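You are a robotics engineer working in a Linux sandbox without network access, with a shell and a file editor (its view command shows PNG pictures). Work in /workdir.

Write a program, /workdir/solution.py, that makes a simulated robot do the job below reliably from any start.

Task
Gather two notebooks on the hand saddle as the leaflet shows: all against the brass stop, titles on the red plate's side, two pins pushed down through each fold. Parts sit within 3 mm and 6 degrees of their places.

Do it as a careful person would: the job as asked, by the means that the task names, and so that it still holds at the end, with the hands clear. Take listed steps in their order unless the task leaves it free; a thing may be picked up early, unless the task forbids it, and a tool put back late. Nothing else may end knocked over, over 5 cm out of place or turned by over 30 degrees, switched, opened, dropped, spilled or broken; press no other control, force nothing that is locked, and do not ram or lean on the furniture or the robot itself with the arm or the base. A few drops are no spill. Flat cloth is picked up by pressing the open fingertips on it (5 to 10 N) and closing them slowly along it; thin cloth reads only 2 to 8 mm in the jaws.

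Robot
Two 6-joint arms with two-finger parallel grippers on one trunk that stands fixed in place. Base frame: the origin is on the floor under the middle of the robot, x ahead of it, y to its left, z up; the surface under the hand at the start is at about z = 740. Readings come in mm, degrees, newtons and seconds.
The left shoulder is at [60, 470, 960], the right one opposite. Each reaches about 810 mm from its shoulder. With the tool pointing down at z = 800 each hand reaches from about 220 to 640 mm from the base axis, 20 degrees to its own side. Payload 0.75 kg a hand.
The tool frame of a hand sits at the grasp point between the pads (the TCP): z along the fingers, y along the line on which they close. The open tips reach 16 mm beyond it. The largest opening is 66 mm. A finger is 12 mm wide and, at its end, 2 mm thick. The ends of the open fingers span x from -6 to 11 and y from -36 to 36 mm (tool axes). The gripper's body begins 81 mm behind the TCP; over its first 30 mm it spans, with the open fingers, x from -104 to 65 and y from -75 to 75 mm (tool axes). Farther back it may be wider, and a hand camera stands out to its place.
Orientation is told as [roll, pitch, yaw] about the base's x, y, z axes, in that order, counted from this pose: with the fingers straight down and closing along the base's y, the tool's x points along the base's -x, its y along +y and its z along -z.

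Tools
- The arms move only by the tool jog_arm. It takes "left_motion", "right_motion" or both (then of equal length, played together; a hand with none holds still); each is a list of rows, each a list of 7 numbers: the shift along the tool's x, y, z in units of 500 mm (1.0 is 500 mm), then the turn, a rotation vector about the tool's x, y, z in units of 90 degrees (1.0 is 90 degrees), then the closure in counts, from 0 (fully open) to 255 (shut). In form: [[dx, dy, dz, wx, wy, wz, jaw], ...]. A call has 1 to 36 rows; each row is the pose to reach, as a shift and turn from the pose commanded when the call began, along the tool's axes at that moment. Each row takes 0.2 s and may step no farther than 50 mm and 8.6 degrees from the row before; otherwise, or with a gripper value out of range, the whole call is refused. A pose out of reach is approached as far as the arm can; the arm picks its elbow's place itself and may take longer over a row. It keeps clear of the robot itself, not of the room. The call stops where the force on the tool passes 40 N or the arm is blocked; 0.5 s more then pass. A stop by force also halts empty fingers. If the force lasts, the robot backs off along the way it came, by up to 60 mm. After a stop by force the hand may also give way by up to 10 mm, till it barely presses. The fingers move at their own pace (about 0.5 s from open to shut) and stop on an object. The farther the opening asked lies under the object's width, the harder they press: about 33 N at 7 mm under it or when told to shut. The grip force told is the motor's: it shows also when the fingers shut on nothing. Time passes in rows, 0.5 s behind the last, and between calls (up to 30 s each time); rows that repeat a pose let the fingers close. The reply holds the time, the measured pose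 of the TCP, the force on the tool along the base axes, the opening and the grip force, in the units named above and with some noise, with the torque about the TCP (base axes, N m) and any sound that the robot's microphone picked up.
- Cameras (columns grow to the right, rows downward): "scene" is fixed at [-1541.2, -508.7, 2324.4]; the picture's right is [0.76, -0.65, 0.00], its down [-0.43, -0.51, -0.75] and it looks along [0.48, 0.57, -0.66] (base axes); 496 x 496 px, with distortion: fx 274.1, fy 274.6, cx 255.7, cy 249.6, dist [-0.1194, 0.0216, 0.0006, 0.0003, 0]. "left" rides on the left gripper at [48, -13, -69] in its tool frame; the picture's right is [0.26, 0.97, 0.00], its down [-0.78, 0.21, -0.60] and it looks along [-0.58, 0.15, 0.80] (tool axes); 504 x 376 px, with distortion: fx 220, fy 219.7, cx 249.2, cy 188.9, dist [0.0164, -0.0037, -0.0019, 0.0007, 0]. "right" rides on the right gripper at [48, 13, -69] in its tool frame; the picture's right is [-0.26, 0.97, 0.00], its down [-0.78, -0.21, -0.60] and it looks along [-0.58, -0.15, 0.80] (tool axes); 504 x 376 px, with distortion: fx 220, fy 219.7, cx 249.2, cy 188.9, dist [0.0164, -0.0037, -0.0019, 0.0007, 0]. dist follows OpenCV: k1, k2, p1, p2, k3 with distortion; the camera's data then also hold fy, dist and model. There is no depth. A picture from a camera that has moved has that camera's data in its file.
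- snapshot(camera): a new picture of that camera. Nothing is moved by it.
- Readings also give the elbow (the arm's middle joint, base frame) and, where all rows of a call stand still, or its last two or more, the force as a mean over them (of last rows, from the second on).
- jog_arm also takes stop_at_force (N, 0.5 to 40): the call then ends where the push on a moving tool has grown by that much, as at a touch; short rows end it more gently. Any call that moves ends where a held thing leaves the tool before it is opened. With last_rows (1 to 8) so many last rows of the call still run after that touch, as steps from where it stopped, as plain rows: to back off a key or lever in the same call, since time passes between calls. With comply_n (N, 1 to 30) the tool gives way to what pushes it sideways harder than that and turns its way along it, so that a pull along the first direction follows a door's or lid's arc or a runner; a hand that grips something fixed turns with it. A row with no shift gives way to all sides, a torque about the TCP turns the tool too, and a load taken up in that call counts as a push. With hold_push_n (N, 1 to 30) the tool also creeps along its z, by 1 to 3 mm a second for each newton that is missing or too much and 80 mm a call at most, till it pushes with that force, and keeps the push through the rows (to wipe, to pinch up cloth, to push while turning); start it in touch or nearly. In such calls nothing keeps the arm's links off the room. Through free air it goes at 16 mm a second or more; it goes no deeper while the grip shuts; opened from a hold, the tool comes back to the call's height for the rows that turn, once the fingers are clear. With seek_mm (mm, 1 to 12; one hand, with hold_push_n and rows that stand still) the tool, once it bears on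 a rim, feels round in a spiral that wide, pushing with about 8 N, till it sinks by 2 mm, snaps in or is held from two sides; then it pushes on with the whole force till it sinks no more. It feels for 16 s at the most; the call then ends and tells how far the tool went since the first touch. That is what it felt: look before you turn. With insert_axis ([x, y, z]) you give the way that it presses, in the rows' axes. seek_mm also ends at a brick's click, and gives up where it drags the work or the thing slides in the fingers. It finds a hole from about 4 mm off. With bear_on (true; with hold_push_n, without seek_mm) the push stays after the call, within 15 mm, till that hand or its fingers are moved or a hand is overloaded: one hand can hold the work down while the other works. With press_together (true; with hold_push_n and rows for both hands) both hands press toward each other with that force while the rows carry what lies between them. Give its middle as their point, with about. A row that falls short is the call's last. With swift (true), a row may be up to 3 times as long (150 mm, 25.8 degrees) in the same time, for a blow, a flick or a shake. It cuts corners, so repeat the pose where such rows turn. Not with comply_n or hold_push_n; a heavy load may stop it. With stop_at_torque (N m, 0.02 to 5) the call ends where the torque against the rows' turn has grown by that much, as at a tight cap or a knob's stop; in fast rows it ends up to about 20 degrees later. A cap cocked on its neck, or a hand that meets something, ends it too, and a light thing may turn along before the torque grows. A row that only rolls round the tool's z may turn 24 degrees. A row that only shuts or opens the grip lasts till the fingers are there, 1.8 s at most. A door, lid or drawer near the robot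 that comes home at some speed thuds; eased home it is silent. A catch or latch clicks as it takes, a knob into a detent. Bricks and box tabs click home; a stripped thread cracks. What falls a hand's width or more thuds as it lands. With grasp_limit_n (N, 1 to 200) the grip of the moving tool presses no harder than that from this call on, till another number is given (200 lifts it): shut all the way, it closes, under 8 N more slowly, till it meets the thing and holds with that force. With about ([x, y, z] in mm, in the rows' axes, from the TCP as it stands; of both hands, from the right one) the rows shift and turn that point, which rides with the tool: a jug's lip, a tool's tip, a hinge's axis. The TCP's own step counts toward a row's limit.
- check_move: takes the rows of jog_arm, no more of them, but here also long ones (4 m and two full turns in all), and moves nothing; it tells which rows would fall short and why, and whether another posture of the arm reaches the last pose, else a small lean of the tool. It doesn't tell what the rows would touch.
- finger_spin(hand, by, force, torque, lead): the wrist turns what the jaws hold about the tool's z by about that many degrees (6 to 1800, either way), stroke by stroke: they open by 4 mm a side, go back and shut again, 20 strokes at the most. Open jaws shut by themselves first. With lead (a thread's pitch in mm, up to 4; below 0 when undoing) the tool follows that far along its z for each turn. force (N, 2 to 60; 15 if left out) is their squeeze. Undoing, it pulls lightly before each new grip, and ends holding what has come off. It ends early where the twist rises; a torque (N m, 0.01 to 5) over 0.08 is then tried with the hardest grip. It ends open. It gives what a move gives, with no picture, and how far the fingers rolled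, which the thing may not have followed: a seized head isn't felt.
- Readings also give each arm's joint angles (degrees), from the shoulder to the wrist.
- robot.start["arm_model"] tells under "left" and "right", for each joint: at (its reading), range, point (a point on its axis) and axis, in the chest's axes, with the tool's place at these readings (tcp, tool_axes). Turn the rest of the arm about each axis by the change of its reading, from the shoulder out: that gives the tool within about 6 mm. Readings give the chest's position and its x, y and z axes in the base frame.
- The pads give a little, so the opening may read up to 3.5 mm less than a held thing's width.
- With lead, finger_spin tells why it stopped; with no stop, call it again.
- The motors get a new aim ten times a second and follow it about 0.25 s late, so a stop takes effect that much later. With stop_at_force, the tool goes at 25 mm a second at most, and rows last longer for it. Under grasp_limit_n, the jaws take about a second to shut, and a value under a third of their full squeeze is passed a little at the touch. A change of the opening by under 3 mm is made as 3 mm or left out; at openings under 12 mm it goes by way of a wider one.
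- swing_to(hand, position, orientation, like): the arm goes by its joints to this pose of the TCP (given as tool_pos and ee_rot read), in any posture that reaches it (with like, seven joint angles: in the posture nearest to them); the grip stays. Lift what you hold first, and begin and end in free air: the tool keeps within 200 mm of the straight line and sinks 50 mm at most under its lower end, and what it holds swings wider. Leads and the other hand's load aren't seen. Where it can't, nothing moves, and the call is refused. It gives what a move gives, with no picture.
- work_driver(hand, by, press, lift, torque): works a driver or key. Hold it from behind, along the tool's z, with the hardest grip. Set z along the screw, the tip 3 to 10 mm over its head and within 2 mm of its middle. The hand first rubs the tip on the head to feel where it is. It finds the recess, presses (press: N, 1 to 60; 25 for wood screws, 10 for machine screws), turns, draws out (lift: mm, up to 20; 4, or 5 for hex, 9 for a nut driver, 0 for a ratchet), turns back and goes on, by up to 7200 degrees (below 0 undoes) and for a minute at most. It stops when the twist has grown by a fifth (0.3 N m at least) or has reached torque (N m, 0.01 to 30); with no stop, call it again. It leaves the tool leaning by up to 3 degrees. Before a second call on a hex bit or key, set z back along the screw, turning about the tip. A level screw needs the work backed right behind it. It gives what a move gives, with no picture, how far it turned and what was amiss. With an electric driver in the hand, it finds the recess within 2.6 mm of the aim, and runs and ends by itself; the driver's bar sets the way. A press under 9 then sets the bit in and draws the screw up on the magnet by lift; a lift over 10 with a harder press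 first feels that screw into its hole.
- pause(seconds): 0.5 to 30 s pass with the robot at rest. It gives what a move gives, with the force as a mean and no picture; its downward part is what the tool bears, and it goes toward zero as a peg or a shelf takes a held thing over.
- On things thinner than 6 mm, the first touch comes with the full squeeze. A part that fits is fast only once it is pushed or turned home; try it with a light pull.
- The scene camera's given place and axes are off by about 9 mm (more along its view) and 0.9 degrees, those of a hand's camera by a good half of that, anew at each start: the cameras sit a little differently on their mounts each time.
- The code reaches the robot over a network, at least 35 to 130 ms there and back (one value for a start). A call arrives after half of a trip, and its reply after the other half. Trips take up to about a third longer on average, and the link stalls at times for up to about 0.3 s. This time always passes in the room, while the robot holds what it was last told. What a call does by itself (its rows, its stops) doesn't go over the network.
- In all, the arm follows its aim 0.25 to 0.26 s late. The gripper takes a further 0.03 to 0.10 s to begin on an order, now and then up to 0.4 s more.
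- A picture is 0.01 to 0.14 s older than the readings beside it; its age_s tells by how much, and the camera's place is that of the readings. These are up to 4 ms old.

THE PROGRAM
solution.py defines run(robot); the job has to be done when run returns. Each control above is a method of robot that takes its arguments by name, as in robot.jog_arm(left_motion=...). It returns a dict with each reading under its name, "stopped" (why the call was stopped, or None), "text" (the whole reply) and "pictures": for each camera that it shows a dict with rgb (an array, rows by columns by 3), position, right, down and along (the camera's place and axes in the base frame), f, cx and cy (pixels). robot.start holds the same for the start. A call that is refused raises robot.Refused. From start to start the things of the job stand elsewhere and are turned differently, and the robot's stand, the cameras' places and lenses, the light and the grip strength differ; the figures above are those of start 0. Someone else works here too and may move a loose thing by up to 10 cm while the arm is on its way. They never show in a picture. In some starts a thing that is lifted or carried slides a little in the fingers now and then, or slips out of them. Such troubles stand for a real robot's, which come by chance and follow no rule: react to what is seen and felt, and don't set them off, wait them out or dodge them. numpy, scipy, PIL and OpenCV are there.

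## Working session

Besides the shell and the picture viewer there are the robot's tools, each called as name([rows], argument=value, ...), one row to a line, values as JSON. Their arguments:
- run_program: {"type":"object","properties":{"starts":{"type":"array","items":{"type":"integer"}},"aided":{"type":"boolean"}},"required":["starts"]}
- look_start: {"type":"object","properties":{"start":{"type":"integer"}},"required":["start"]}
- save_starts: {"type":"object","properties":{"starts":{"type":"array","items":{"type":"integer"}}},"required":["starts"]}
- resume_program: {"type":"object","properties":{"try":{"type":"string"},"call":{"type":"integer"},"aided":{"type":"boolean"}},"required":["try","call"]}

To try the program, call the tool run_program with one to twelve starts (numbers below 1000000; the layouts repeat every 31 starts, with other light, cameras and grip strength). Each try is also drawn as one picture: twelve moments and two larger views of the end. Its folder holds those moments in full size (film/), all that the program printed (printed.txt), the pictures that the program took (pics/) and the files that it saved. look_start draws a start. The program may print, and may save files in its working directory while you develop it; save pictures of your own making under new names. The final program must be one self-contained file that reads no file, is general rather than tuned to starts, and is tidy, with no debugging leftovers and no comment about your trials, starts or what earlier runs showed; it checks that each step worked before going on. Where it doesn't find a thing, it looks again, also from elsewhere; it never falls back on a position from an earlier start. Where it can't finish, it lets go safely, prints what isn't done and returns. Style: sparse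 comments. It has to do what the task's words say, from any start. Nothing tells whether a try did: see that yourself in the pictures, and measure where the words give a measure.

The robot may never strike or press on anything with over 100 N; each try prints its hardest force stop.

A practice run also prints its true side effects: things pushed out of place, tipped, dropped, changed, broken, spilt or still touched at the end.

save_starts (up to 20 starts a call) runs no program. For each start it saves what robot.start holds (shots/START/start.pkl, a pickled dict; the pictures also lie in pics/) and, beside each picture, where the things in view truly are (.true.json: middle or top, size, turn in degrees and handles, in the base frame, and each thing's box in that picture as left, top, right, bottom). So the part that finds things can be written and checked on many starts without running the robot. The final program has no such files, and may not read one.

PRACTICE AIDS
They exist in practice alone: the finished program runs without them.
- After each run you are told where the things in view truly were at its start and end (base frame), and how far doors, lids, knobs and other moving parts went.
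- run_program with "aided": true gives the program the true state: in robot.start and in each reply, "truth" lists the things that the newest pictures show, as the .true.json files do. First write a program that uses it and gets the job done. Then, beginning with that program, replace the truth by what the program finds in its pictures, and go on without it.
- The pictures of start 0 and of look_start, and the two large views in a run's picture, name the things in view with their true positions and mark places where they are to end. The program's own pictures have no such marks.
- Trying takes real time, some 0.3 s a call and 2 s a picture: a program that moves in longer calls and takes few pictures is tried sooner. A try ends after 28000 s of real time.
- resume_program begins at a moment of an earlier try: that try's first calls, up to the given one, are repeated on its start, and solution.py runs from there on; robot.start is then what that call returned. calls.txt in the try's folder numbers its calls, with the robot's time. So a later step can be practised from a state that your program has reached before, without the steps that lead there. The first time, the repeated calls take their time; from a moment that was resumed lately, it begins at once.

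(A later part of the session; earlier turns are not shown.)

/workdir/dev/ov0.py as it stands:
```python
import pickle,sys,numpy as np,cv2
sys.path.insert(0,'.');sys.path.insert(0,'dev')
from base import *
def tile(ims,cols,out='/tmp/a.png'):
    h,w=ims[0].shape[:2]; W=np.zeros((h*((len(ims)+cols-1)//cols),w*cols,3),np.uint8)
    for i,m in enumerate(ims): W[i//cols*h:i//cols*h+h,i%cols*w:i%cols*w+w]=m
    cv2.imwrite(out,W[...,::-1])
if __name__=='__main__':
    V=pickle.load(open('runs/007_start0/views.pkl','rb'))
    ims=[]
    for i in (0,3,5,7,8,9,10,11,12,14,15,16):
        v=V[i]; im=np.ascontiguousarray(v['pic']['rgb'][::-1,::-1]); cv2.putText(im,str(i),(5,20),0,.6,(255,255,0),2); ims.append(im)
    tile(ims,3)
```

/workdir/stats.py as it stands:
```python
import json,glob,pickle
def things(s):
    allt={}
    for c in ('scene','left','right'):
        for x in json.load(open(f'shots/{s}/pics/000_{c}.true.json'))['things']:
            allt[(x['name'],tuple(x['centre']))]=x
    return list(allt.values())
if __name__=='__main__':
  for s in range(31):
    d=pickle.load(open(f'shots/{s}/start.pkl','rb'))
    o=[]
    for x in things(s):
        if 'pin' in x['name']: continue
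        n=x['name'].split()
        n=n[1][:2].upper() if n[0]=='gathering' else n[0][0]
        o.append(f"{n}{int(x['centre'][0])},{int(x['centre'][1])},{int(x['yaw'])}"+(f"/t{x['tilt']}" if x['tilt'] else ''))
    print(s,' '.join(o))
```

View /tmp/a.png

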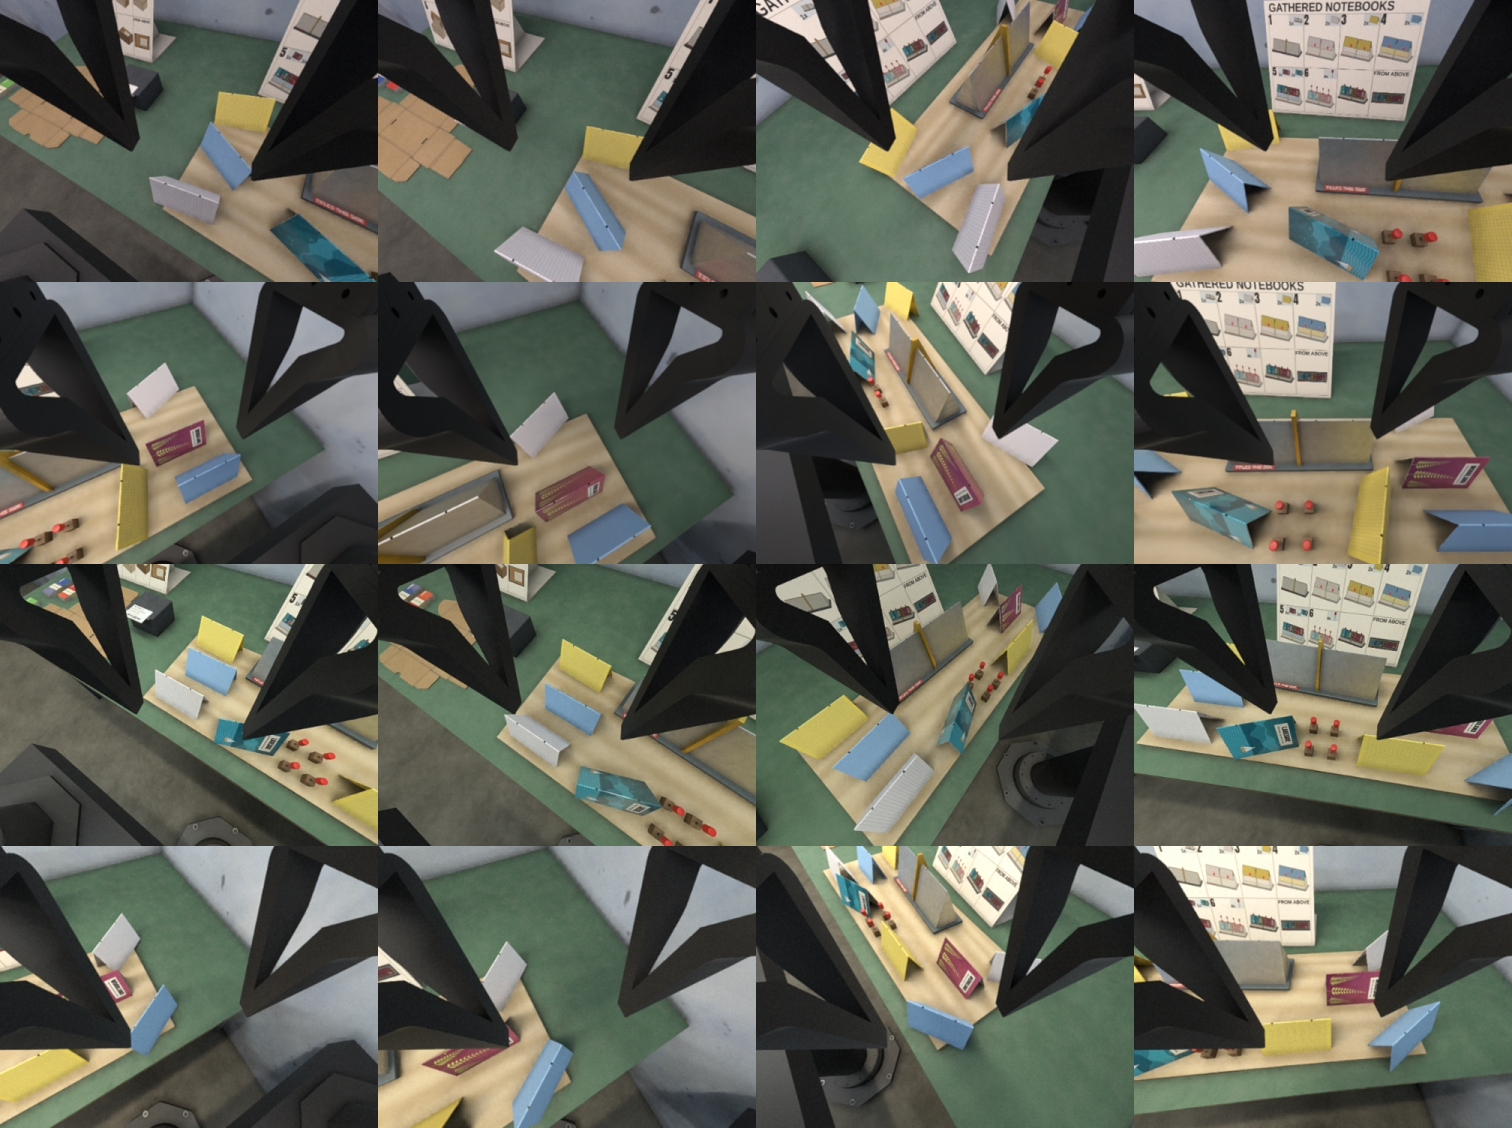

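```bash
cd /workdir && ls -la . src dev && cat src/a_geom.py
```

```text
.:
total 44
drwxr-xr-x  8 agent agent 4096 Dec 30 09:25 .
drwxr-xr-x 22 root  root  4096 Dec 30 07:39 ..
drwxr-xr-x  2 agent agent 4096 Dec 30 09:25 dev
drwxr-xr-x  2 agent agent 4096 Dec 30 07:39 pics
drwxr-xr-x 17 agent agent 4096 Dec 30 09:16 runs
drwxr-xr-x 33 agent agent 4096 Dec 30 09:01 shots
-rw-r--r--  1 agent agent 3895 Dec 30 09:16 solution.py
drwxr-xr-x  2 agent agent 4096 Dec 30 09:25 src
drwxr-xr-x  3 agent agent 4096 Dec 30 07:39 start0
-rw-r--r--  1 agent agent  664 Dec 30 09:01 stats.py

dev:
total 88
drwxr-xr-x 2 agent agent 4096 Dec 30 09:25 .
drwxr-xr-x 8 agent agent 4096 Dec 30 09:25 ..
-rw-r--r-- 1 agent agent 2531 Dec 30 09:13 ba0.py
-rw-r--r-- 1 agent agent 2304 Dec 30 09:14 ba1.py
-rw-r--r-- 1 agent agent 2817 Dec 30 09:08 base.py
-rw-r--r-- 1 agent agent 2090 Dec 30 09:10 boxcal.py
-rw-r--r-- 1 agent agent  871 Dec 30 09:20 col.py
-rw-r--r-- 1 agent agent 3003 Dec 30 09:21 col2.py
-rw-r--r-- 1 agent agent  624 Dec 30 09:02 e1.py
-rw-r--r-- 1 agent agent 1046 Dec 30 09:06 e2.py
-rw-r--r-- 1 agent agent 1713 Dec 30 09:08 e3.py
-rw-r--r-- 1 agent agent 1466 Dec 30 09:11 e4.py
-rw-r--r-- 1 agent agent 1078 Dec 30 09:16 e5.py
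-rw-r--r-- 1 agent agent  998 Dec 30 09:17 fing.py
-rw-r--r-- 1 agent agent 2980 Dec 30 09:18 fing2.py
-rw-r--r-- 1 agent agent 6990 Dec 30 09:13 fit0.py
-rw-r--r-- 1 agent agent 1680 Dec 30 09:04 k1.py
-rw-r--r-- 1 agent agent  546 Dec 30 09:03 mont.py
-rw-r--r-- 1 agent agent  625 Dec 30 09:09 ov0.py
-rw-r--r-- 1 agent agent  432 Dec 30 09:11 show.py
-rw-r--r-- 1 agent agent 3020 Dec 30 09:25 t1.py

src:
total 44
drwxr-xr-x 2 agent agent  4096 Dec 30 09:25 .
drwxr-xr-x 8 agent agent  4096 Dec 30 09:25 ..
-rw-r--r-- 1 agent agent  8755 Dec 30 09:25 a_geom.py
-rw-r--r-- 1 agent agent 23814 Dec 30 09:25 b_vision.py
"""Gathers two notebooks on the hand saddle and pins them through their folds.

Lengths are in mm and angles in degrees. The hand cameras fit edge models of the
things; one filter keeps their poses together with the errors of both arms.
"""
import cv2
import numpy as np
from scipy.ndimage import gaussian_filter1d
from scipy.spatial.transform import Rotation

HANDS = ("left", "right")
SIDE = {"left": 1, "right": -1}
TABLE_Z, BOARD_Z = 740.0, 752.0
UPPER_ARM, FOREARM, HAND_LENGTH = np.array([59.55, 0, 300]), 300.0, 199.75
TIP = np.array([3.2, 0, 16])
OPEN = 66.0

FOLD_LENGTH, FOLD_HEIGHT, FOLD_HOLE = 140.0, 86.0, 35.0
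RIDGE_Z, STOP_HALF = 122.4, 4.0
PIN_LENGTH, PIN_HEAD, PIN_RADIUS = 60.0, 18.0, 6.5
SLOPE = np.tan(np.radians(20))


# ---------------------------------------------------------------- geometry

def pose(rot=np.eye(3), pos=(0, 0, 0)):
    m = np.eye(4)
    m[:3, :3], m[:3, 3] = rot, pos
    return m


def shift(x=0.0, y=0.0, z=0.0):
    return pose(pos=(x, y, z))


def turn(axis, angle):
    c, s = np.cos(np.radians(angle)), np.sin(np.radians(angle))
    i, j = (axis + 1) % 3, (axis + 2) % 3
    m = np.eye(4)
    m[i, i], m[i, j], m[j, i], m[j, j] = c, -s, s, c
    return m


def twist(v):
    return pose(Rotation.from_rotvec(v[:3], degrees=True).as_matrix(), v[3:])


def untwist(m):
    return np.r_[Rotation.from_matrix(m[:3, :3]).as_rotvec(degrees=True), m[:3, 3]]


def inv(m):
    return pose(m[:3, :3].T, -m[:3, :3].T @ m[:3, 3])


def apply(m, points):
    return np.asarray(points, float) @ m[:3, :3].T + m[:3, 3]


def unit(v):
    return v / np.maximum(np.linalg.norm(v, axis=-1, keepdims=True), 1e-9)


def heading(m):
    return np.degrees(np.arctan2(m[1, 0], m[0, 0]))


def standing(x, y, yaw, z=BOARD_Z):
    return shift(x, y, z) @ turn(2, yaw)


def grid(*axes):
    return np.stack(np.meshgrid(*axes, indexing="ij"), -1).reshape(-1, len(axes)).astype(float)


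DOWN = turn(1, 180)


def pointing(pos, yaw, lean=0.0):
    """Tool pose, fingers down; a positive lean takes the wrist to the camera's side."""
    return shift(*pos) @ turn(2, yaw) @ DOWN @ turn(1, -lean)


def shoulder(hand):
    return np.array([60.0, 470.0 * SIDE[hand], 960.0])


def links(hand, q):
    s = -SIDE[hand]
    upper = shift(*shoulder(hand)) @ turn(2, s * q[0]) @ turn(1, q[1])
    elbow = upper @ shift(*UPPER_ARM) @ turn(1, q[2])
    wrist = elbow @ shift(z=FOREARM) @ turn(2, s * q[3]) @ turn(1, q[4])
    return upper, elbow, wrist, wrist @ turn(2, s * q[5]) @ shift(z=HAND_LENGTH)


def forward(hand, q):
    return links(hand, q)[3]


def stretch(hand, m):
    return np.linalg.norm(m[:3, 3] - HAND_LENGTH * m[:3, 2] - shoulder(hand))


def joints(hand, m):
    s = -SIDE[hand]
    w = m[:3, 3] - HAND_LENGTH * m[:3, 2] - shoulder(hand)
    upper, crank = np.linalg.norm(UPPER_ARM), np.arctan2(UPPER_ARM[0], UPPER_ARM[2])
    bend = np.arccos(np.clip((w @ w - upper ** 2 - FOREARM ** 2) / (2 * upper * FOREARM), -1, 1))
    lift = np.arctan2(np.hypot(*w[:2]), w[2]) - np.arctan2(FOREARM * np.sin(bend), upper + FOREARM * np.cos(bend))
    pan = np.arctan2(w[1], w[0])
    r = (turn(2, np.degrees(pan)) @ turn(1, np.degrees(lift + bend)))[:3, :3].T @ m[:3, :3]
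    return np.degrees([s * pan, lift - crank, bend + crank, s * np.arctan2(r[1, 2], r[0, 2]),
                       np.arccos(np.clip(r[2, 2], -1, 1)), s * np.arctan2(r[2, 1], -r[2, 0])])


def gravity_load(hand, q):
    """Rough weight torque (N m) on each joint."""
    upper, elbow, wrist, tool = links(hand, q)
    masses = [(8.0, upper[:3, 3] / 2 + elbow[:3, 3] / 2), (7.4, elbow[:3, 3] * 0.45 + wrist[:3, 3] * 0.55),
              (7.4, tool[:3, 3] - 120 * tool[:3, 2])]
    load = np.zeros(6)
    for k, (j, link) in enumerate(((1, upper), (2, elbow), (4, wrist))):
        arm = sum(weight * (at - link[:3, 3]) for weight, at in masses[k:])
        load[j] = (arm[0] * link[1, 1] - arm[1] * link[0, 1]) / 1000
    return load


def read_pose(reply, hand):
    rot = Rotation.from_euler("xyz", reply[hand + "_ee_rot"], degrees=True).as_matrix()
    return pose(rot, reply[hand + "_tool_pos"]) @ DOWN


def camera_pose(picture):
    u, _, vt = np.linalg.svd(np.array([picture["right"], picture["down"], picture["along"]], float).T)
    return pose(u @ vt, picture["position"])


def climb(score, mean, spread, rounds=8, count=600):
    """Cross-entropy search for the arguments with the highest score."""
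    rng = np.random.default_rng(0)
    mean, spread = np.array(mean, float), np.array(spread, float)
    best, top, floor = mean, -np.inf, spread * 0.03
    for _ in range(rounds):
        tries = mean + rng.normal(size=(count, len(mean))) * spread
        tries[0] = best
        scores = score(tries)
        order = np.argsort(-scores)
        best, top = tries[order[0]], scores[order[0]]
        elite = tries[order[:max(8, count // 30)]]
        mean, spread = elite[:len(elite) // 2].mean(0), 0.8 * elite.std(0) + 0.15 * spread + floor
    return best, top


# ---------------------------------------------------------------- shapes

class Shape:
    """Edges with the normals of their two faces, and the triangles that hide things."""

    def __init__(self, *prisms):
        self.edges, self.face_a, self.face_b, self.crease, self.triangles = (
            np.concatenate(part) for part in zip(*prisms))


def prism(profile, x0, x1, place=np.eye(4), creases=(True, True), caps=True):
    a = np.array(profile, float)
    b, n = np.roll(a, -1, 0), len(a)
    normal = unit(np.c_[np.zeros(n), (b - a)[:, 1], -(b - a)[:, 0]]) @ place[:3, :3].T
    along = np.tile(place[:3, 0], (n, 1))
    a0, a1, b0, b1 = (apply(place, np.c_[np.full(n, x), p]) for p in (a, b) for x in (x0, x1))
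    edges = np.concatenate([np.stack(pair, 1) for pair in ((a0, a1), (a0, b0), (a1, b1))])
    triangles = [np.stack((a0, a1, b1), 1), np.stack((a0, b1, b0), 1)]
    if caps:
        triangles += [np.array([(p[0], p[i], p[i + 1]) for i in range(1, n - 1)]) for p in (a0, a1)]
    return (edges, np.r_[normal, normal, normal], np.r_[np.roll(normal, 1, 0), -along, along],
            np.repeat(creases, (n, 2 * n)), np.concatenate(triangles))


def mirrored(half):
    return list(half) + [(-y, z) for y, z in half[::-1] if y]


def fold_shape(foot, card):
    outline = mirrored([(foot - card * 0.94, 0), (foot, card * 0.34), (1.41, 85.0), (0.83, 85.75), (0, FOLD_HEIGHT)])
    return Shape(prism(outline + [(0, 84.4)], -FOLD_LENGTH / 2, FOLD_LENGTH / 2, creases=(False, False), caps=False))


def ring(radius, count=16):
    angles = np.arange(count) * 2 * np.pi / count
    return np.c_[np.cos(angles), np.sin(angles)] * radius


SHAPES = {
    "board": Shape(prism(mirrored([(160, -12), (160, 0)]), -420, 420)),
    "saddle": Shape(prism(mirrored([(54.6, 0), (54.6, 12.6)]), -164.4, 164.4),
                    prism(mirrored([(40.7, 12.6), (1.3, RIDGE_Z)]), -154.8, 154.8),
                    prism(mirrored([(52.5, 12.6), (7.1, 144)]), -3.7, 3.7)),
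    "section": fold_shape(32.4, 1.2),
    "cover": fold_shape(32.0, 0.9),
    "pin": Shape(prism(ring(PIN_RADIUS), -PIN_HEAD, 0, turn(1, -90), creases=(False, False))),
}


def hidden(eye, points, triangles):
    rays, a = points - eye, triangles[:, 0]
    e1, e2, s = triangles[:, 1] - a, triangles[:, 2] - a, eye - a
    det = -rays @ np.cross(e1, e2).T
    det[np.abs(det) < 1e-9] = 1e-9
    q = np.cross(s, e1)
    u, v, t = rays @ np.cross(e2, s).T / det, rays @ q.T / det, (e2 * q).sum(1) / det
    ahead = (1 - t) * np.linalg.norm(rays, axis=1)[:, None] > 1.0
    return ((u >= 0) & (v >= 0) & (u + v <= 1) & (t > 0) & ahead).any(1)


def finger_hulls(opening):
    """Convex pieces of both fingers, in the tool's frame."""
    blade = [(-1.7, 0, 16), (8.1, 0, 16), (8.1, 2.5, 16), (-1.7, 2.5, 16),
             (-24, 5.8, -45), (20.5, 5.8, -45), (20.5, 28.5, -45), (-24, 28.5, -45)]
    root = [(-19, 4.5, -30), (17.5, 4.5, -30), (17.5, 22, -30), (10, 38, -42), (0, 45, -52),
            (-30, 6, -70), (22, 6, -70), (15, 48, -70), (-30, 48, -70)]
    return [(np.array(piece, float) + (0, opening / 2 - 0.2, 0)) * (1, s, 1) for s in (1, -1) for piece in (blade, root)]


def finger_outline(opening):
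    """Points on the outline of both fingertips, their tangents and a point inside the finger."""
    y = opening / 2 - 0.2
    lines = [((-1.7, y, 16), (-14.65, y + 3.5, -19), 12), ((-1.7, y, 16), (8.1, y, 16), 5),
             ((8.1, y + 2.33, 16), (13.1, y + 13.1, -9), 12)]
    rows = []
    for s in (1, -1):
        for a, b, count in lines:
            a, b = np.multiply(a, (1, s, 1)), np.multiply(b, (1, s, 1))
            rows += [(a + t * (b - a), unit(b - a), (3, s * (y + 2), 2)) for t in np.linspace(0.15, 0.85, count)]
    return [np.array(column, float) for column in zip(*rows)]
```

```bash
cd /workdir && cat src/b_vision.py && cat dev/t1.py
```

```text
# ---------------------------------------------------------------- pictures

def ramp(value, low, high):
    return np.clip((value - low) / (high - low), 0, 1)


class View:
    """An undistorted picture of a hand camera with the readings that belong to it."""

    def __init__(self, hand, picture, readings, openings):
        self.hand, self.readings, self.openings = hand, readings, openings
        self.f, self.centre = picture["f"], np.array([picture["cx"], picture["cy"]])
        rgb = np.asarray(picture["rgb"], np.float32)
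        self.size = np.array(rgb.shape[1::-1])
        lens = np.array([[self.f, 0, picture["cx"]], [0, picture.get("fy", self.f), picture["cy"]], [0, 0, 1]])
        ideal = lens.copy()
        ideal[1, 1] = self.f
        maps = cv2.initUndistortRectifyMap(lens, np.array(picture.get("dist", np.zeros(5)), float), None, ideal,
                                           rgb.shape[1::-1], cv2.CV_32FC1)
        self.image = np.clip(cv2.remap(rgb, *maps, cv2.INTER_CUBIC, borderMode=cv2.BORDER_REPLICATE), 0, 255)
        self.clear = np.zeros(rgb.shape[:2], np.uint8)
        self.clear[(maps[0] > 3) & (maps[0] < self.size[0] - 4) & (maps[1] > 3) & (maps[1] < self.size[1] - 4)] = 1
        self.clear[[0, -1]] = self.clear[:, [0, -1]] = 0
        soft = cv2.GaussianBlur(self.image, (0, 0), 1.0) + 8
        self.tone = 100 * np.log(np.dstack([soft[..., 0] / soft[..., 1], soft[..., 2] / soft[..., 1], soft.max(2)]))
        self.camera, self.wood, self.maps = None, None, {}

    def project(self, points, camera=None):
        camera = self.camera if camera is None else camera
        p = (points - camera[:3, 3]) @ camera[:3, :3]
        depth = p[..., 2:]
        return np.where(depth > 5, self.f * p[..., :2] / np.maximum(depth, 5) + self.centre, -1e4)

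    def at(self, image, pixels):
        p = np.clip(pixels + 0.5, 0, self.size - 1).astype(int)
        return image[p[..., 1], p[..., 0]]

    def mask_fingers(self, mount):
        mask = np.zeros_like(self.clear)
        for piece in finger_hulls(self.openings[self.hand]):
            p = apply(inv(mount), piece)
            pixels = self.f * p[:, :2] / np.maximum(p[:, 2:], 4) + self.centre
            cv2.fillConvexPoly(mask, cv2.convexHull(np.round(pixels).astype(np.int32)), 1)
        self.clear[cv2.dilate(mask, cv2.getStructuringElement(cv2.MORPH_ELLIPSE, (9, 9))) > 0] = 0

    def colour(self, name):
        """How well each pixel suits a colour (0 to 1), judged against the board's wood."""
        if name not in self.maps:
            self.maps[name] = self.rate(name).astype(np.float32)
        return self.maps[name]

    def rate(self, name):
        if name == "board":
            return ramp(self.tone[..., 0], -12, 0)
        if name == "edge":
            soft = cv2.GaussianBlur(self.image, (0, 0), 1.0)
            slope = np.sqrt(sum(cv2.Sobel(soft, cv2.CV_32F, *d) ** 2 for d in ((1, 0), (0, 1))).sum(2)) / 8
            return cv2.GaussianBlur(ramp(slope, 3, 14), (0, 0), 1.0)
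        red, blue, light = np.moveaxis(self.tone - self.wood, -1, 0)
        return {
            "white": lambda: ramp(blue, 7, 13) * ramp(-blue, -33, -27) * ramp(red, -22, -16) * ramp(-red, -4, 0)
            * ramp(light, -55, -35),
            "yellow": lambda: ramp(-blue, 12, 22) * ramp(red, -16, -9) * ramp(light, -70, -45),
            "blue": lambda: ramp(blue, 21, 29) * ramp(-red, 14, 21) * ramp(red, -55, -43) * ramp(light, -70, -45),
            "teal": lambda: ramp(blue, 6, 13) * ramp(-red, 8, 26) * (1 - self.colour("blue") * ramp(light, -35, -20)),
            "purple": lambda: ramp(red, 3, 16) * ramp(blue, 2, 12),
            "red": lambda: ramp(red, 25, 45) * ramp(light, -45, -25),
            "brass": lambda: ramp(-blue, 8, 22) * ramp(red, -2, 5),
            "steel": lambda: ramp(-light, 8, 20) * ramp(light, -85, -65) * ramp(red, -22, -15) * ramp(-red, -14, -7)
            * ramp(blue, -16, -8) * ramp(-blue, -28, -20),
        }[name]()

    def profile(self, image, pixels, normals, offsets, width=3.0):
        along = np.c_[normals[:, 1], -normals[:, 0]]
        rows = pixels[:, None] + offsets[None, :, None] * normals[:, None]
        strips = [(rows + k * along[:, None]).astype(np.float32) for k in np.linspace(-width, width, 5)]
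        return np.mean([cv2.remap(image, s[..., 0], s[..., 1], cv2.INTER_CUBIC, borderMode=cv2.BORDER_REPLICATE)
                        for s in strips], 0)

    def contrast(self, pixels, normals, reach):
        offsets = np.arange(-np.ceil(reach) - 1.5, np.ceil(reach) + 1.6, 0.5)
        slope = gaussian_filter1d(self.profile(self.image, pixels, normals, offsets), 1.2, 1, 1, mode="nearest")
        return offsets, 2 * np.linalg.norm(slope, axis=2)

    def find_edges(self, pixels, normals, reach):
        """Offset (px) along each normal to the likeliest edge, and a weight for it."""
        reach = np.broadcast_to(reach, len(pixels))[:, None]
        offsets, g = self.contrast(pixels, normals, reach.max())
        mid, near = g[:, 1:-1], offsets[1:-1]
        peaks = (mid > g[:, :-2]) & (mid >= g[:, 2:]) & (mid > 3) & (np.abs(near) <= reach + 0.5)
        merit = peaks * np.minimum(mid, 25) * np.exp(-0.5 * (near / (0.6 * reach)) ** 2)
        i, k = merit.argmax(1) + 1, np.arange(len(pixels))
        a, b, c = g[k, i - 1], g[k, i], g[k, i + 1]
        found = merit.max(1) > 0
        offset = offsets[i] + 0.25 * (a - c) / np.minimum(a - 2 * b + c, -1e-6)
        return np.where(found, offset, 0), found * np.minimum(b / 12, 1)

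    def normals(self, points, tangents, camera=None):
        step = unit(self.project(points + 0.3 * tangents, camera) - self.project(points, camera))
        return np.c_[-step[:, 1], step[:, 0]]


def fit_mount(views, given):
    """The camera's pose in the tool's frame, from the outline of the open fingers."""
    view = View.__new__(View)
    view.__dict__.update(views[0].__dict__, image=np.max([v.image for v in views], 0))
    points, tangents, inner = finger_outline(OPEN)
    normals = view.normals(points, tangents, given)
    normals *= np.sign(((view.project(points, given) - view.project(inner, given)) * normals).sum(1))[:, None]
    light = cv2.GaussianBlur(np.clip(view.image.max(2), 50, 110), (0, 0), 1.5)

    def score(tries):
        pixels = view.project(points - tries[:, None], given)
        return (view.at(light, pixels + 3 * normals) - view.at(light, pixels - 3 * normals)).mean(1)

    def mount(x):
        return pose(twist(x)[:3, :3] @ given[:3, :3], given[:3, 3] + x[3:])

    x = np.r_[0, 0, 0, climb(score, np.zeros(3), np.full(3, 9.0), 8, 3000)[0]]
    prior = np.array([6, 6, 6, 1e-3, 1e-3, 1e-3])
    for reach in (5, 3, 2, 2):
        pixels = view.project(points, mount(x))
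        offset, weight = view.find_edges(pixels, normals, reach)
        jac = np.array([((view.project(points, mount(x + d * 0.01)) - pixels) * normals).sum(1) * 100
                        for d in np.eye(6)]).T
        step = np.zeros(6)
        for _ in range(5):
            w = 4 * weight / (1 + ((offset - jac @ step) / (0.2 * reach)) ** 2)
            step = np.linalg.solve(jac.T @ (jac * w[:, None]) + np.diag(prior), jac.T @ (w * offset) - prior * x)
        x += step
    return mount(x), np.mean((weight > 0) & (np.abs(offset) < 1))


# ---------------------------------------------------------------- the scene

class Thing:
    def __init__(self, kind, colour, local, parent, index):
        self.kind, self.colour, self.local, self.parent, self.index = kind, colour, local, parent, index
        self.shape = SHAPES[kind]
        self.tracked, self.support, self.samples = True, 0.0, 0

    def __repr__(self):
        return f"{self.colour} {self.kind}"


class Scene:
    """Kalman filter over the errors of both arms and the poses of all things."""

    # joint zeros, sag under load, the shoulder's place, the tool's place, and a rest that changes with the posture
    ARM_SPREAD = np.r_[1.5, 1, 1, 2.5, 1.5, 2.5, 0.15, 0.3, 0.4, 0.3, 0.3, 0.3, 3, 3, 3, 0.3, 0.3, 0.3, 0.8, 0.8, 0.8,
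                       0.15, 0.15, 0.15, 0.7, 0.7, 0.7]
    RESTING = np.array([0.1, 0.1, 20, 30, 30, 0.2])

    def __init__(self):
        n = len(self.ARM_SPREAD)
        self.errors = {hand: np.zeros(n) for hand in HANDS}
        self.index = {hand: np.arange(n) + k * n for k, hand in enumerate(HANDS)}
        self.cov = np.diag(np.tile(self.ARM_SPREAD, 2) ** 2)
        self.readings, self.seen_at, self.mounts, self.wood = {}, {}, {}, {}
        self.things = []

    def add(self, kind, colour, local, spread):
        thing = Thing(kind, colour, local, None, len(self.cov) + np.arange(6))
        self.cov = np.pad(self.cov, (0, 6))
        self.things.append(thing)
        self.put(thing, local, spread)
        return thing

    def put(self, thing, local, spread, parent=None):
        thing.local, thing.parent = local, parent
        self.cov[thing.index] = self.cov[:, thing.index] = 0
        self.loosen(thing, spread)

    def loosen(self, thing, spread):
        self.cov[thing.index, thing.index] += np.square(spread)

    def tool(self, hand, q=None, errors=None):
        q = self.readings[hand] if q is None else q
        e = self.errors[hand] if errors is None else errors
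        true = q + e[:6]
        true[[1, 2, 4]] += e[6:9] * gravity_load(hand, q)[[1, 2, 4]]
        base = shift(*shoulder(hand))
        return base @ twist(e[9:15]) @ inv(base) @ forward(hand, true) @ twist(e[15:21] + e[21:27])

    def tool_jacobian(self, hand):
        back, e = inv(self.tool(hand)), self.errors[hand]
        return np.array([untwist(back @ self.tool(hand, errors=e + d * 0.01)) * 100 for d in np.eye(len(e))]).T

    def joints_for(self, hand, goal):
        """The readings at which the tool truly has this pose."""
        aim = goal
        for _ in range(4):
            aim = aim @ inv(self.tool(hand, joints(hand, aim))) @ goal
        return joints(hand, aim)

    def frame(self, of):
        if of is None:
            return np.eye(4)
        return self.tool(of) if of in HANDS else self.frame(of.parent) @ of.local

    def aim(self, view):
        self.readings.update(view.readings)
        view.camera = self.tool(view.hand) @ self.mounts[view.hand]

    def nudge(self, x):
        for hand in HANDS:
            self.errors[hand] = self.errors[hand] + x[self.index[hand]]
        for thing in self.things:
            thing.local = thing.local @ twist(x[thing.index])

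    def triangles(self, without=()):
        return np.concatenate([apply(self.frame(t), t.shape.triangles) for t in self.things if t not in without])

    def visible(self, view, points, without=()):
        ok = view.at(view.clear, view.project(points)) > 0
        ok[ok] = ~hidden(view.camera[:3, 3], points[ok], self.triangles(without))
        return ok

    def outline(self, view, things):
        """Evenly spaced visible points on the things' edges: owner, point, tangent and share of its edge."""
        parts = []
        for number, thing in enumerate(things):
            shape, frame = thing.shape, self.frame(thing)
            sight = apply(inv(frame), view.camera[:3, 3]) - shape.edges.mean(1)
            a, b = (sight * shape.face_a).sum(1) > 0, (sight * shape.face_b).sum(1) > 0
            for start, end in apply(frame, shape.edges[(a != b) | (a & b & shape.crease)]):
                length = np.linalg.norm(end - start)
                if length < (1 if thing.kind == "pin" else 5):
                    continue
                line = np.linspace(start, end, int(length / 4) + 3)
                pixels = view.project(line)
                inside = ((pixels > -20) & (pixels < view.size + 20)).all(1)
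                if inside.sum() < 2:
                    continue
                run = np.r_[0, np.cumsum(np.linalg.norm(np.diff(pixels[inside], axis=0), axis=1))]
                count = max(int((run[-1] - 4) / 7), thing.kind == "pin")
                if count < 1:
                    continue
                marks = 2 + (np.arange(count) + 0.5) * (run[-1] - 4) / count
                points = np.array([np.interp(marks, run, c) for c in line[inside].T]).T
                parts.append(np.c_[np.full(count, number), points, np.tile((end - start) / length, (count, 1)),
                                   np.full(count, 1 / (1 + count / 12))])
        rows = np.concatenate(parts) if parts else np.zeros((0, 8))
        rows = rows[self.visible(view, rows[:, 1:4])]
        return rows[:, 0].astype(int), rows[:, 1:4], rows[:, 4:7], rows[:, 7]

    def jacobian(self, view, things, owner, points, normals, arms):
        """Change of each point's picture along its normal with every unknown."""
        p = apply(inv(view.camera), points)
        slope = np.c_[normals, -(normals * p[:, :2]).sum(1) / p[:, 2]] * view.f / p[:, 2:] @ view.camera[:3, :3].T
        jac = np.zeros((len(points), len(self.cov)))

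        def add(of, rows, sign):
            m = self.frame(of)
            block = sign * np.c_[np.radians(np.cross(points[rows] - m[:3, 3], slope[rows])) @ m[:3, :3],
                                 slope[rows] @ m[:3, :3]]
            if of in HANDS:
                jac[np.ix_(rows, self.index[of])] += block @ arms[of]
            else:
                jac[np.ix_(rows, of.index)] += block

        add(view.hand, np.arange(len(points)), -1)
        for number, of in enumerate(things):
            while of is not None:
                add(of, np.flatnonzero(owner == number), 1)
                of = None if of in HANDS else of.parent
        return jac, p[:, 2]

    def coarse_step(self, view, pixels, normals, jac, share):
        """Draws from the present uncertainty till the model lies on strong edges."""
        values, vectors = np.linalg.eigh(self.cov)
        root = vectors * np.sqrt(np.maximum(values, 0))
        u, s, vt = np.linalg.svd(jac @ root, full_matrices=False)
        k = int(np.clip((s > 0.4 * np.sqrt(len(pixels))).sum(), 1, 14))
        offsets, g = view.contrast(pixels, normals, 30)
        g = gaussian_filter1d(np.minimum(g, 12), 2.5, 1) * share[:, None]
        rows = np.arange(len(pixels))

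        def score(tries):
            columns = np.round(2 * (tries @ (u[:, :k] * s[:k]).T - offsets[0])).astype(int)
            return g[rows, np.clip(columns, 0, len(offsets) - 1)].sum(1) - 5 * (tries ** 2).sum(1)

        return root @ vt[:k].T @ climb(score, np.zeros(k), np.ones(k), 10, 1500)[0]

    def observe(self, view, things=None):
        """Corrects the unknowns so that the models' edges fall on those of the picture."""
        things = [t for t in self.things if t.tracked] if things is None else things
        self.aim(view)
        self.forget_posture(view.hand)
        arms = {hand: self.tool_jacobian(hand) for hand in HANDS}
        x, cov = np.zeros(len(self.cov)), self.cov
        for thing in things:
            thing.support, thing.samples = 0.0, 0
        for limit in (None, 7, 4, 2.5, 2):
            self.aim(view)
            owner, points, tangents, share = self.outline(view, things)
            if len(points) < 8:
                break
            pixels, normals = view.project(points), view.normals(points, tangents)
            jac, depth = self.jacobian(view, things, owner, points, normals, arms)
            doubt = np.sqrt(((jac @ self.cov) * jac).sum(1))
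            if limit is None:
                if np.percentile(doubt, 90) > 2.5:
                    x = self.coarse_step(view, pixels, normals, jac, share)
                    self.nudge(x)
                continue
            reach = np.clip(3 * doubt, 2, limit)
            offset, weight = view.find_edges(pixels, normals, reach)
            noise = 0.3 ** 2 + (0.2 * view.f / depth) ** 2
            wanted, new = offset + jac @ x, x
            for k in range(6):
                miss = wanted - jac @ new
                w = weight * share / noise / (1 + miss ** 2 / np.maximum(noise * 1.5, (reach / (2 + k)) ** 2)) ** 2
                gain = np.eye(len(x)) + self.cov @ (jac.T @ (jac * w[:, None]))
                new = np.linalg.solve(gain, self.cov @ (jac.T @ (w * wanted)))
            cov = np.linalg.solve(gain, self.cov)
            self.nudge(new - x)
            x = new
            good = (weight > 0.3) & (np.abs(wanted - jac @ x) < 0.4 + 1.2 * np.sqrt(noise))
            for number, thing in enumerate(things):
                thing.samples = int((owner == number).sum())
                thing.support = good[owner == number].sum() / max(thing.samples, 1)
        self.cov = (cov + cov.T) / 2
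        self.aim(view)
        self.judge_light(view)

    def forget_posture(self, hand):
        q, rest = self.readings[hand], self.index[hand][21:]
        keep = 0.97 * np.exp(-np.abs(q - self.seen_at.get(hand, q)).max() / 25)
        self.seen_at[hand] = q
        self.errors[hand][21:] *= keep
        self.cov[rest] *= keep
        self.cov[:, rest] *= keep
        self.cov[rest, rest] += (1 - keep ** 2) * self.ARM_SPREAD[21:] ** 2

    def judge_light(self, view):
        points = apply(self.frame(self.things[0]), grid(np.arange(-405, 406, 15), np.arange(-145, 146, 15), [0]))
        tones = view.at(view.tone, view.project(points[self.visible(view, points)]))
        tones = tones[(tones[:, 0] > -4) & (tones[:, 0] < 24) & (tones[:, 1] > -36) & (tones[:, 1] < -4)]
        if len(tones) > 40:
            self.wood[view.hand] = np.r_[np.median(tones[:, :2], 0), np.percentile(tones[:, 2], 60)]
        view.wood, view.maps = self.wood.get(view.hand, np.array([10.0, -21, 528])), {}


# ---------------------------------------------------------------- finding things

def leaf_points(xs, depths):
    """Points on both outer faces of a fold, by their depth under the ridge."""
    g = grid(xs, (-1, 1), depths)
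    return np.c_[g[:, 0], g[:, 1] * (1.1 + g[:, 2] * SLOPE), FOLD_HEIGHT - g[:, 2]]


def template(kind, colour):
    """Groups of points with the colour that they should show and their weight."""
    if kind == "saddle":
        g = grid((-145, -100, -55, 55, 100, 145), (-1, 1), (15, 60, 100))
        stop = grid([0], (-1, 1), (8, 35, 60, 85, 110))
        rim = np.r_[grid(np.linspace(-150, 150, 9), [0], [RIDGE_Z]), grid(np.linspace(-150, 150, 7), (-55, 55), [5]),
                    grid((-165, 165), (-35, 0, 35), [5])]
        return [(np.c_[g[:, 0], g[:, 1] * g[:, 2] * SLOPE, RIDGE_Z - g[:, 2]], "steel", 0.6),
                (np.c_[stop[:, 0], stop[:, 1] * (2 + stop[:, 2] * SLOPE), 144 - stop[:, 2]], "brass", 0.8),
                (rim, "edge", 0.6)]
    if kind == "pin":
        head = np.array([(0, 0, -2), (0, 0, -9), (0, 0, -16), (4, 0, -9), (-4, 0, -9), (0, 4, -9), (0, -4, -9)], float)
        return [(head, "red", 1.6), (np.c_[ring(26, 6), np.full(6, -9)], "red", -0.6)]
    rim = np.r_[leaf_points((-70, 70), (15, 43, 70)), leaf_points((-50, -17, 17, 50), [FOLD_HEIGHT]),
                grid((-50, -17, 17, 50), [0], [FOLD_HEIGHT])]
    beyond = np.r_[leaf_points((-84, 84), (10, 45, 80)), grid((-50, 0, 50), [0], [FOLD_HEIGHT + 22])]
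    return [(leaf_points((-64, -32, 0, 32, 64), (7, 43, 79)), colour, 1.3), (rim, "edge", 0.7), (beyond, colour, -0.5)]


def rests(tries, z):
    """Rotations and positions for rows of x, y, yaw and, if given, roll, pitch and rise."""
    full = np.pad(tries, ((0, 0), (0, 6 - tries.shape[1])))
    return Rotation.from_euler("ZYX", full[:, [2, 4, 3]], degrees=True).as_matrix(), np.c_[full[:, :2], z + full[:, 5]]


def match(views, groups, rots, places):
    total = 0
    for points, colour, weight in groups:
        world = (points @ rots.transpose(0, 2, 1) + places[:, None]).astype(np.float32)
        seen, shown = 0, 0
        for view in views:
            pixels = view.project(world, view.camera.astype(np.float32))
            clear = view.at(view.clear, pixels)
            seen, shown = seen + clear.sum(1), shown + (clear * view.at(view.colour(colour), pixels)).sum(1)
        total = total + weight * shown / (seen + 0.25 * len(points))
    return total


def search(views, kind, colour, centre, extent, count=1, z=BOARD_Z, avoid=()):
    """The best poses of a thing within extent of centre, each with its score (about 1 to 2 when right)."""
    groups = template(kind, colour)
    step, apart = (5, 25) if kind == "pin" else (12, 55)
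    spots = grid(*[np.arange(c - e, c + e + 1, step) for c, e in zip(centre, extent)])
    probe = {"pin": groups[:1], "saddle": groups[1:2]}.get(kind, [(grid([0], [0], (25, 50, 75)), colour, 1)])
    merit = match(views, probe, *rests(np.c_[spots, np.zeros(len(spots))], z))
    spots = spots[np.argsort(-merit)[:220 * count]]
    yaws = [0] if kind == "pin" else np.arange(0, 180, 12)
    tries = np.c_[np.repeat(spots, len(yaws), 0), np.tile(yaws, len(spots))]
    merit = match(views, groups, *rests(tries, z))
    for place in avoid:
        merit[np.linalg.norm(tries[:, :2] - place[:2], axis=1) < apart * 0.7] = -9
    found = []
    for _ in range(count + 2):
        first = tries[merit.argmax()]
        merit[np.linalg.norm(tries[:, :2] - first[:2], axis=1) < apart] = -9
        best, top = climb(lambda t: match(views, groups, *rests(t, z)), first, (step * 0.6, step * 0.6, 6), 5, 200)
        if kind in ("section", "cover"):
            tilted, higher = climb(lambda t: match(views, groups, *rests(t, z)), np.r_[best, 0, 0, -2],
                                   (5, 5, 3, 7, 4, 3), 9, 300)
            best, top = (tilted, higher) if higher > top + 0.06 else (best, top)
        rots, places = rests(best[None], z)
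        found.append((top, pose(rots[0], places[0])))
    kept = []
    for top, m in sorted(found, key=lambda item: -item[0]):
        if all(np.linalg.norm(m[:2, 3] - other[:2]) > apart * 0.7 for other in [k[:3, 3] for _, k in kept] + list(avoid)):
            kept.append((top, m))
    return kept[:count]


def find_board(scene, views):
    """The board's pose and a first guess of the joint zeros, from the wood's border on the table."""
    rim = np.r_[grid(np.linspace(-400, 400, 21), (-160, 160), [-4]), grid((-420, 420), np.linspace(-140, 140, 9), [-4])]
    outward = np.where(np.abs(rim) >= (420, 160, 99), np.sign(rim), 0)
    for view in views:
        scene.aim(view)

    def contrast(view, world):
        pixels = view.project(world)
        clear, wood = view.at(view.clear, pixels), view.at(view.colour("board"), pixels)
        n = len(rim)
        return (clear[:, :n] * clear[:, n:] * (wood[:, :n] - wood[:, n:])).sum(1)

    def board_score(tries):
        rots, places = rests(tries, BOARD_Z)
        return sum(contrast(view, band @ rots.transpose(0, 2, 1) + places[:, None]) for view in views)

    def arm_score(tries):
        total = -((tries / scene.ARM_SPREAD[:6]) ** 2).sum(1) * 0.3
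        for view, tool, jac in own:
            d = (tries - scene.errors[view.hand][:6]) @ jac.T
            local = apply(inv(tool) @ standing(*board), band)
            moved = (local - d[:, None, 3:]) @ Rotation.from_rotvec(d[:, :3], degrees=True).as_matrix()
            total = total + contrast(view, apply(tool, moved))
        return total

    board, spread = np.array([460.0, 0, -90]), np.array([70.0, 70, 8])
    for width in (30, 16, 8):
        band = np.r_[rim - width * outward, rim + width * outward]
        board, top = climb(board_score, board, spread, 7, 700)
        spread = np.array([8.0, 8, 1])
        for hand in HANDS:
            own = []
            for view in (v for v in views if v.hand == hand):
                scene.aim(view)
                own.append((view, scene.tool(hand), scene.tool_jacobian(hand)[:, :6]))
            scene.errors[hand][:6] = climb(arm_score, scene.errors[hand][:6], scene.ARM_SPREAD[:6] * width / 30, 7, 500)[0]
        for view in views:
            scene.aim(view)
    return standing(*board), top / len(views)

import sys,glob,pickle,time
sys.path.insert(0,'.');sys.path.insert(0,'dev')
exec(open('src/a_geom.py').read()+open('src/b_vision.py').read())
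from stats import things as truth
from ov0 import tile
np.set_printoptions(suppress=True,precision=1,linewidth=180,floatmode='fixed',sign=' ')
def draw(sc,v,s=1,things=None):
    sc.aim(v); o,P,D,_=sc.outline(v,things or sc.things); im=v.image*(0.6+0.4*v.clear[...,None]); im=cv2.resize(im.astype(np.uint8),None,fx=s,fy=s,interpolation=cv2.INTER_CUBIC)
    for a in v.project(P): cv2.circle(im,tuple(((a+.5)*s*16-8).astype(int)),10,(255,0,255),-1,cv2.LINE_AA,4)
    return np.ascontiguousarray(im[::-1,::-1])
def load(f):
    s=int(f.split('start')[1].split('/')[0]); st=pickle.load(open(f'shots/{s}/start.pkl','rb'))
    given={h:inv(read_pose(st,h))@camera_pose(st['pictures'][h]) for h in HANDS}; views=[]
    for v in pickle.load(open(f,'rb')):
        h=v['h']
        if v['rep'][h+'_opening']<65 or v['cmd'][1,3]in(400,-400): continue
        rd={k:joints(k,read_pose(v['rep'],k)) for k in HANDS}; rd[h]=joints(h,camera_pose(v['pic'])@inv(given[h]))
        views.append(View(h,v['pic'],rd,{k:66. for k in HANDS}))
    return s,given,views
if __name__=='__main__':
  ims=[]
  for f in sorted(glob.glob('runs/009*/views.pkl')):
    t0=time.time(); s,given,views=load(f); sc=Scene(); q=[]
    for h in HANDS: sc.mounts[h],k=fit_mount([v for v in views if v.hand==h],given[h]); q.append(k)
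    for v in views: v.mask_fingers(sc.mounts[v.hand])
    m,top=find_board(sc,views); b=sc.add('board','board',m,[.03,.03,3,10,10,.1])
    cov=sc.cov.copy()
    sup=[]
    for v in views: sc.observe(v); sup.append(b.support)
    for v in views: sc.aim(v)
    t1=time.time(); c=b.local[:2,3]; out=[]
    for kind,col,n in (('saddle','steel',1),('section','white',2),('section','yellow',2),('section','blue',2),('cover','teal',1),('cover','purple',1),('pin','red',4)):
        for top2,m in search(views,kind,col,c,(260,520),n,z=812 if kind=='pin' else BOARD_Z):
            t=sc.add(kind,col,m,{'saddle':[.05,.05,2,4,4,.1],'pin':[2,2,0,3,3,1]}.get(kind,[3,2,2,3,3,2])); out.append((t,top2))
    t2=time.time(); sc.cov[:len(cov),:len(cov)]=cov
    for v in views: sc.observe(v)
    print(s,'fing',np.round(q,2),'board',round(top),np.array(sup)*10,'t',round(t1-t0),round(t2-t1),round(time.time()-t2))
    th=truth(s); o=[]
    for t,top2 in out+[(b,0)]:
        ctr=apply(t.local,(0,0,{'saddle':72,'pin':-30,'board':5}.get(t.kind,43)))
        tt=min([x for x in th if x['name'].endswith(t.kind) and (t.kind in('saddle','board') or t.colour in x['name'])],key=lambda x:np.linalg.norm(x['centre']-ctr))
        o.append(f"{t.colour[0]}{top2:.1f}({','.join(str(int(round(e))) for e in ctr-tt['centre'])};{(heading(t.local)-tt['yaw']+90)%180-90:.0f};{np.degrees(np.arccos(t.local[2,2]))-tt['tilt']:.0f})" if t.kind!='pin' else f"r{top2:.1f}({np.linalg.norm(ctr-tt['centre']):.0f})")
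    print('  ',' '.join(o))
    ims+=[draw(sc,views[i]) for i in(2,7)] if len(ims)<6 else []
  tile(ims,3)
```

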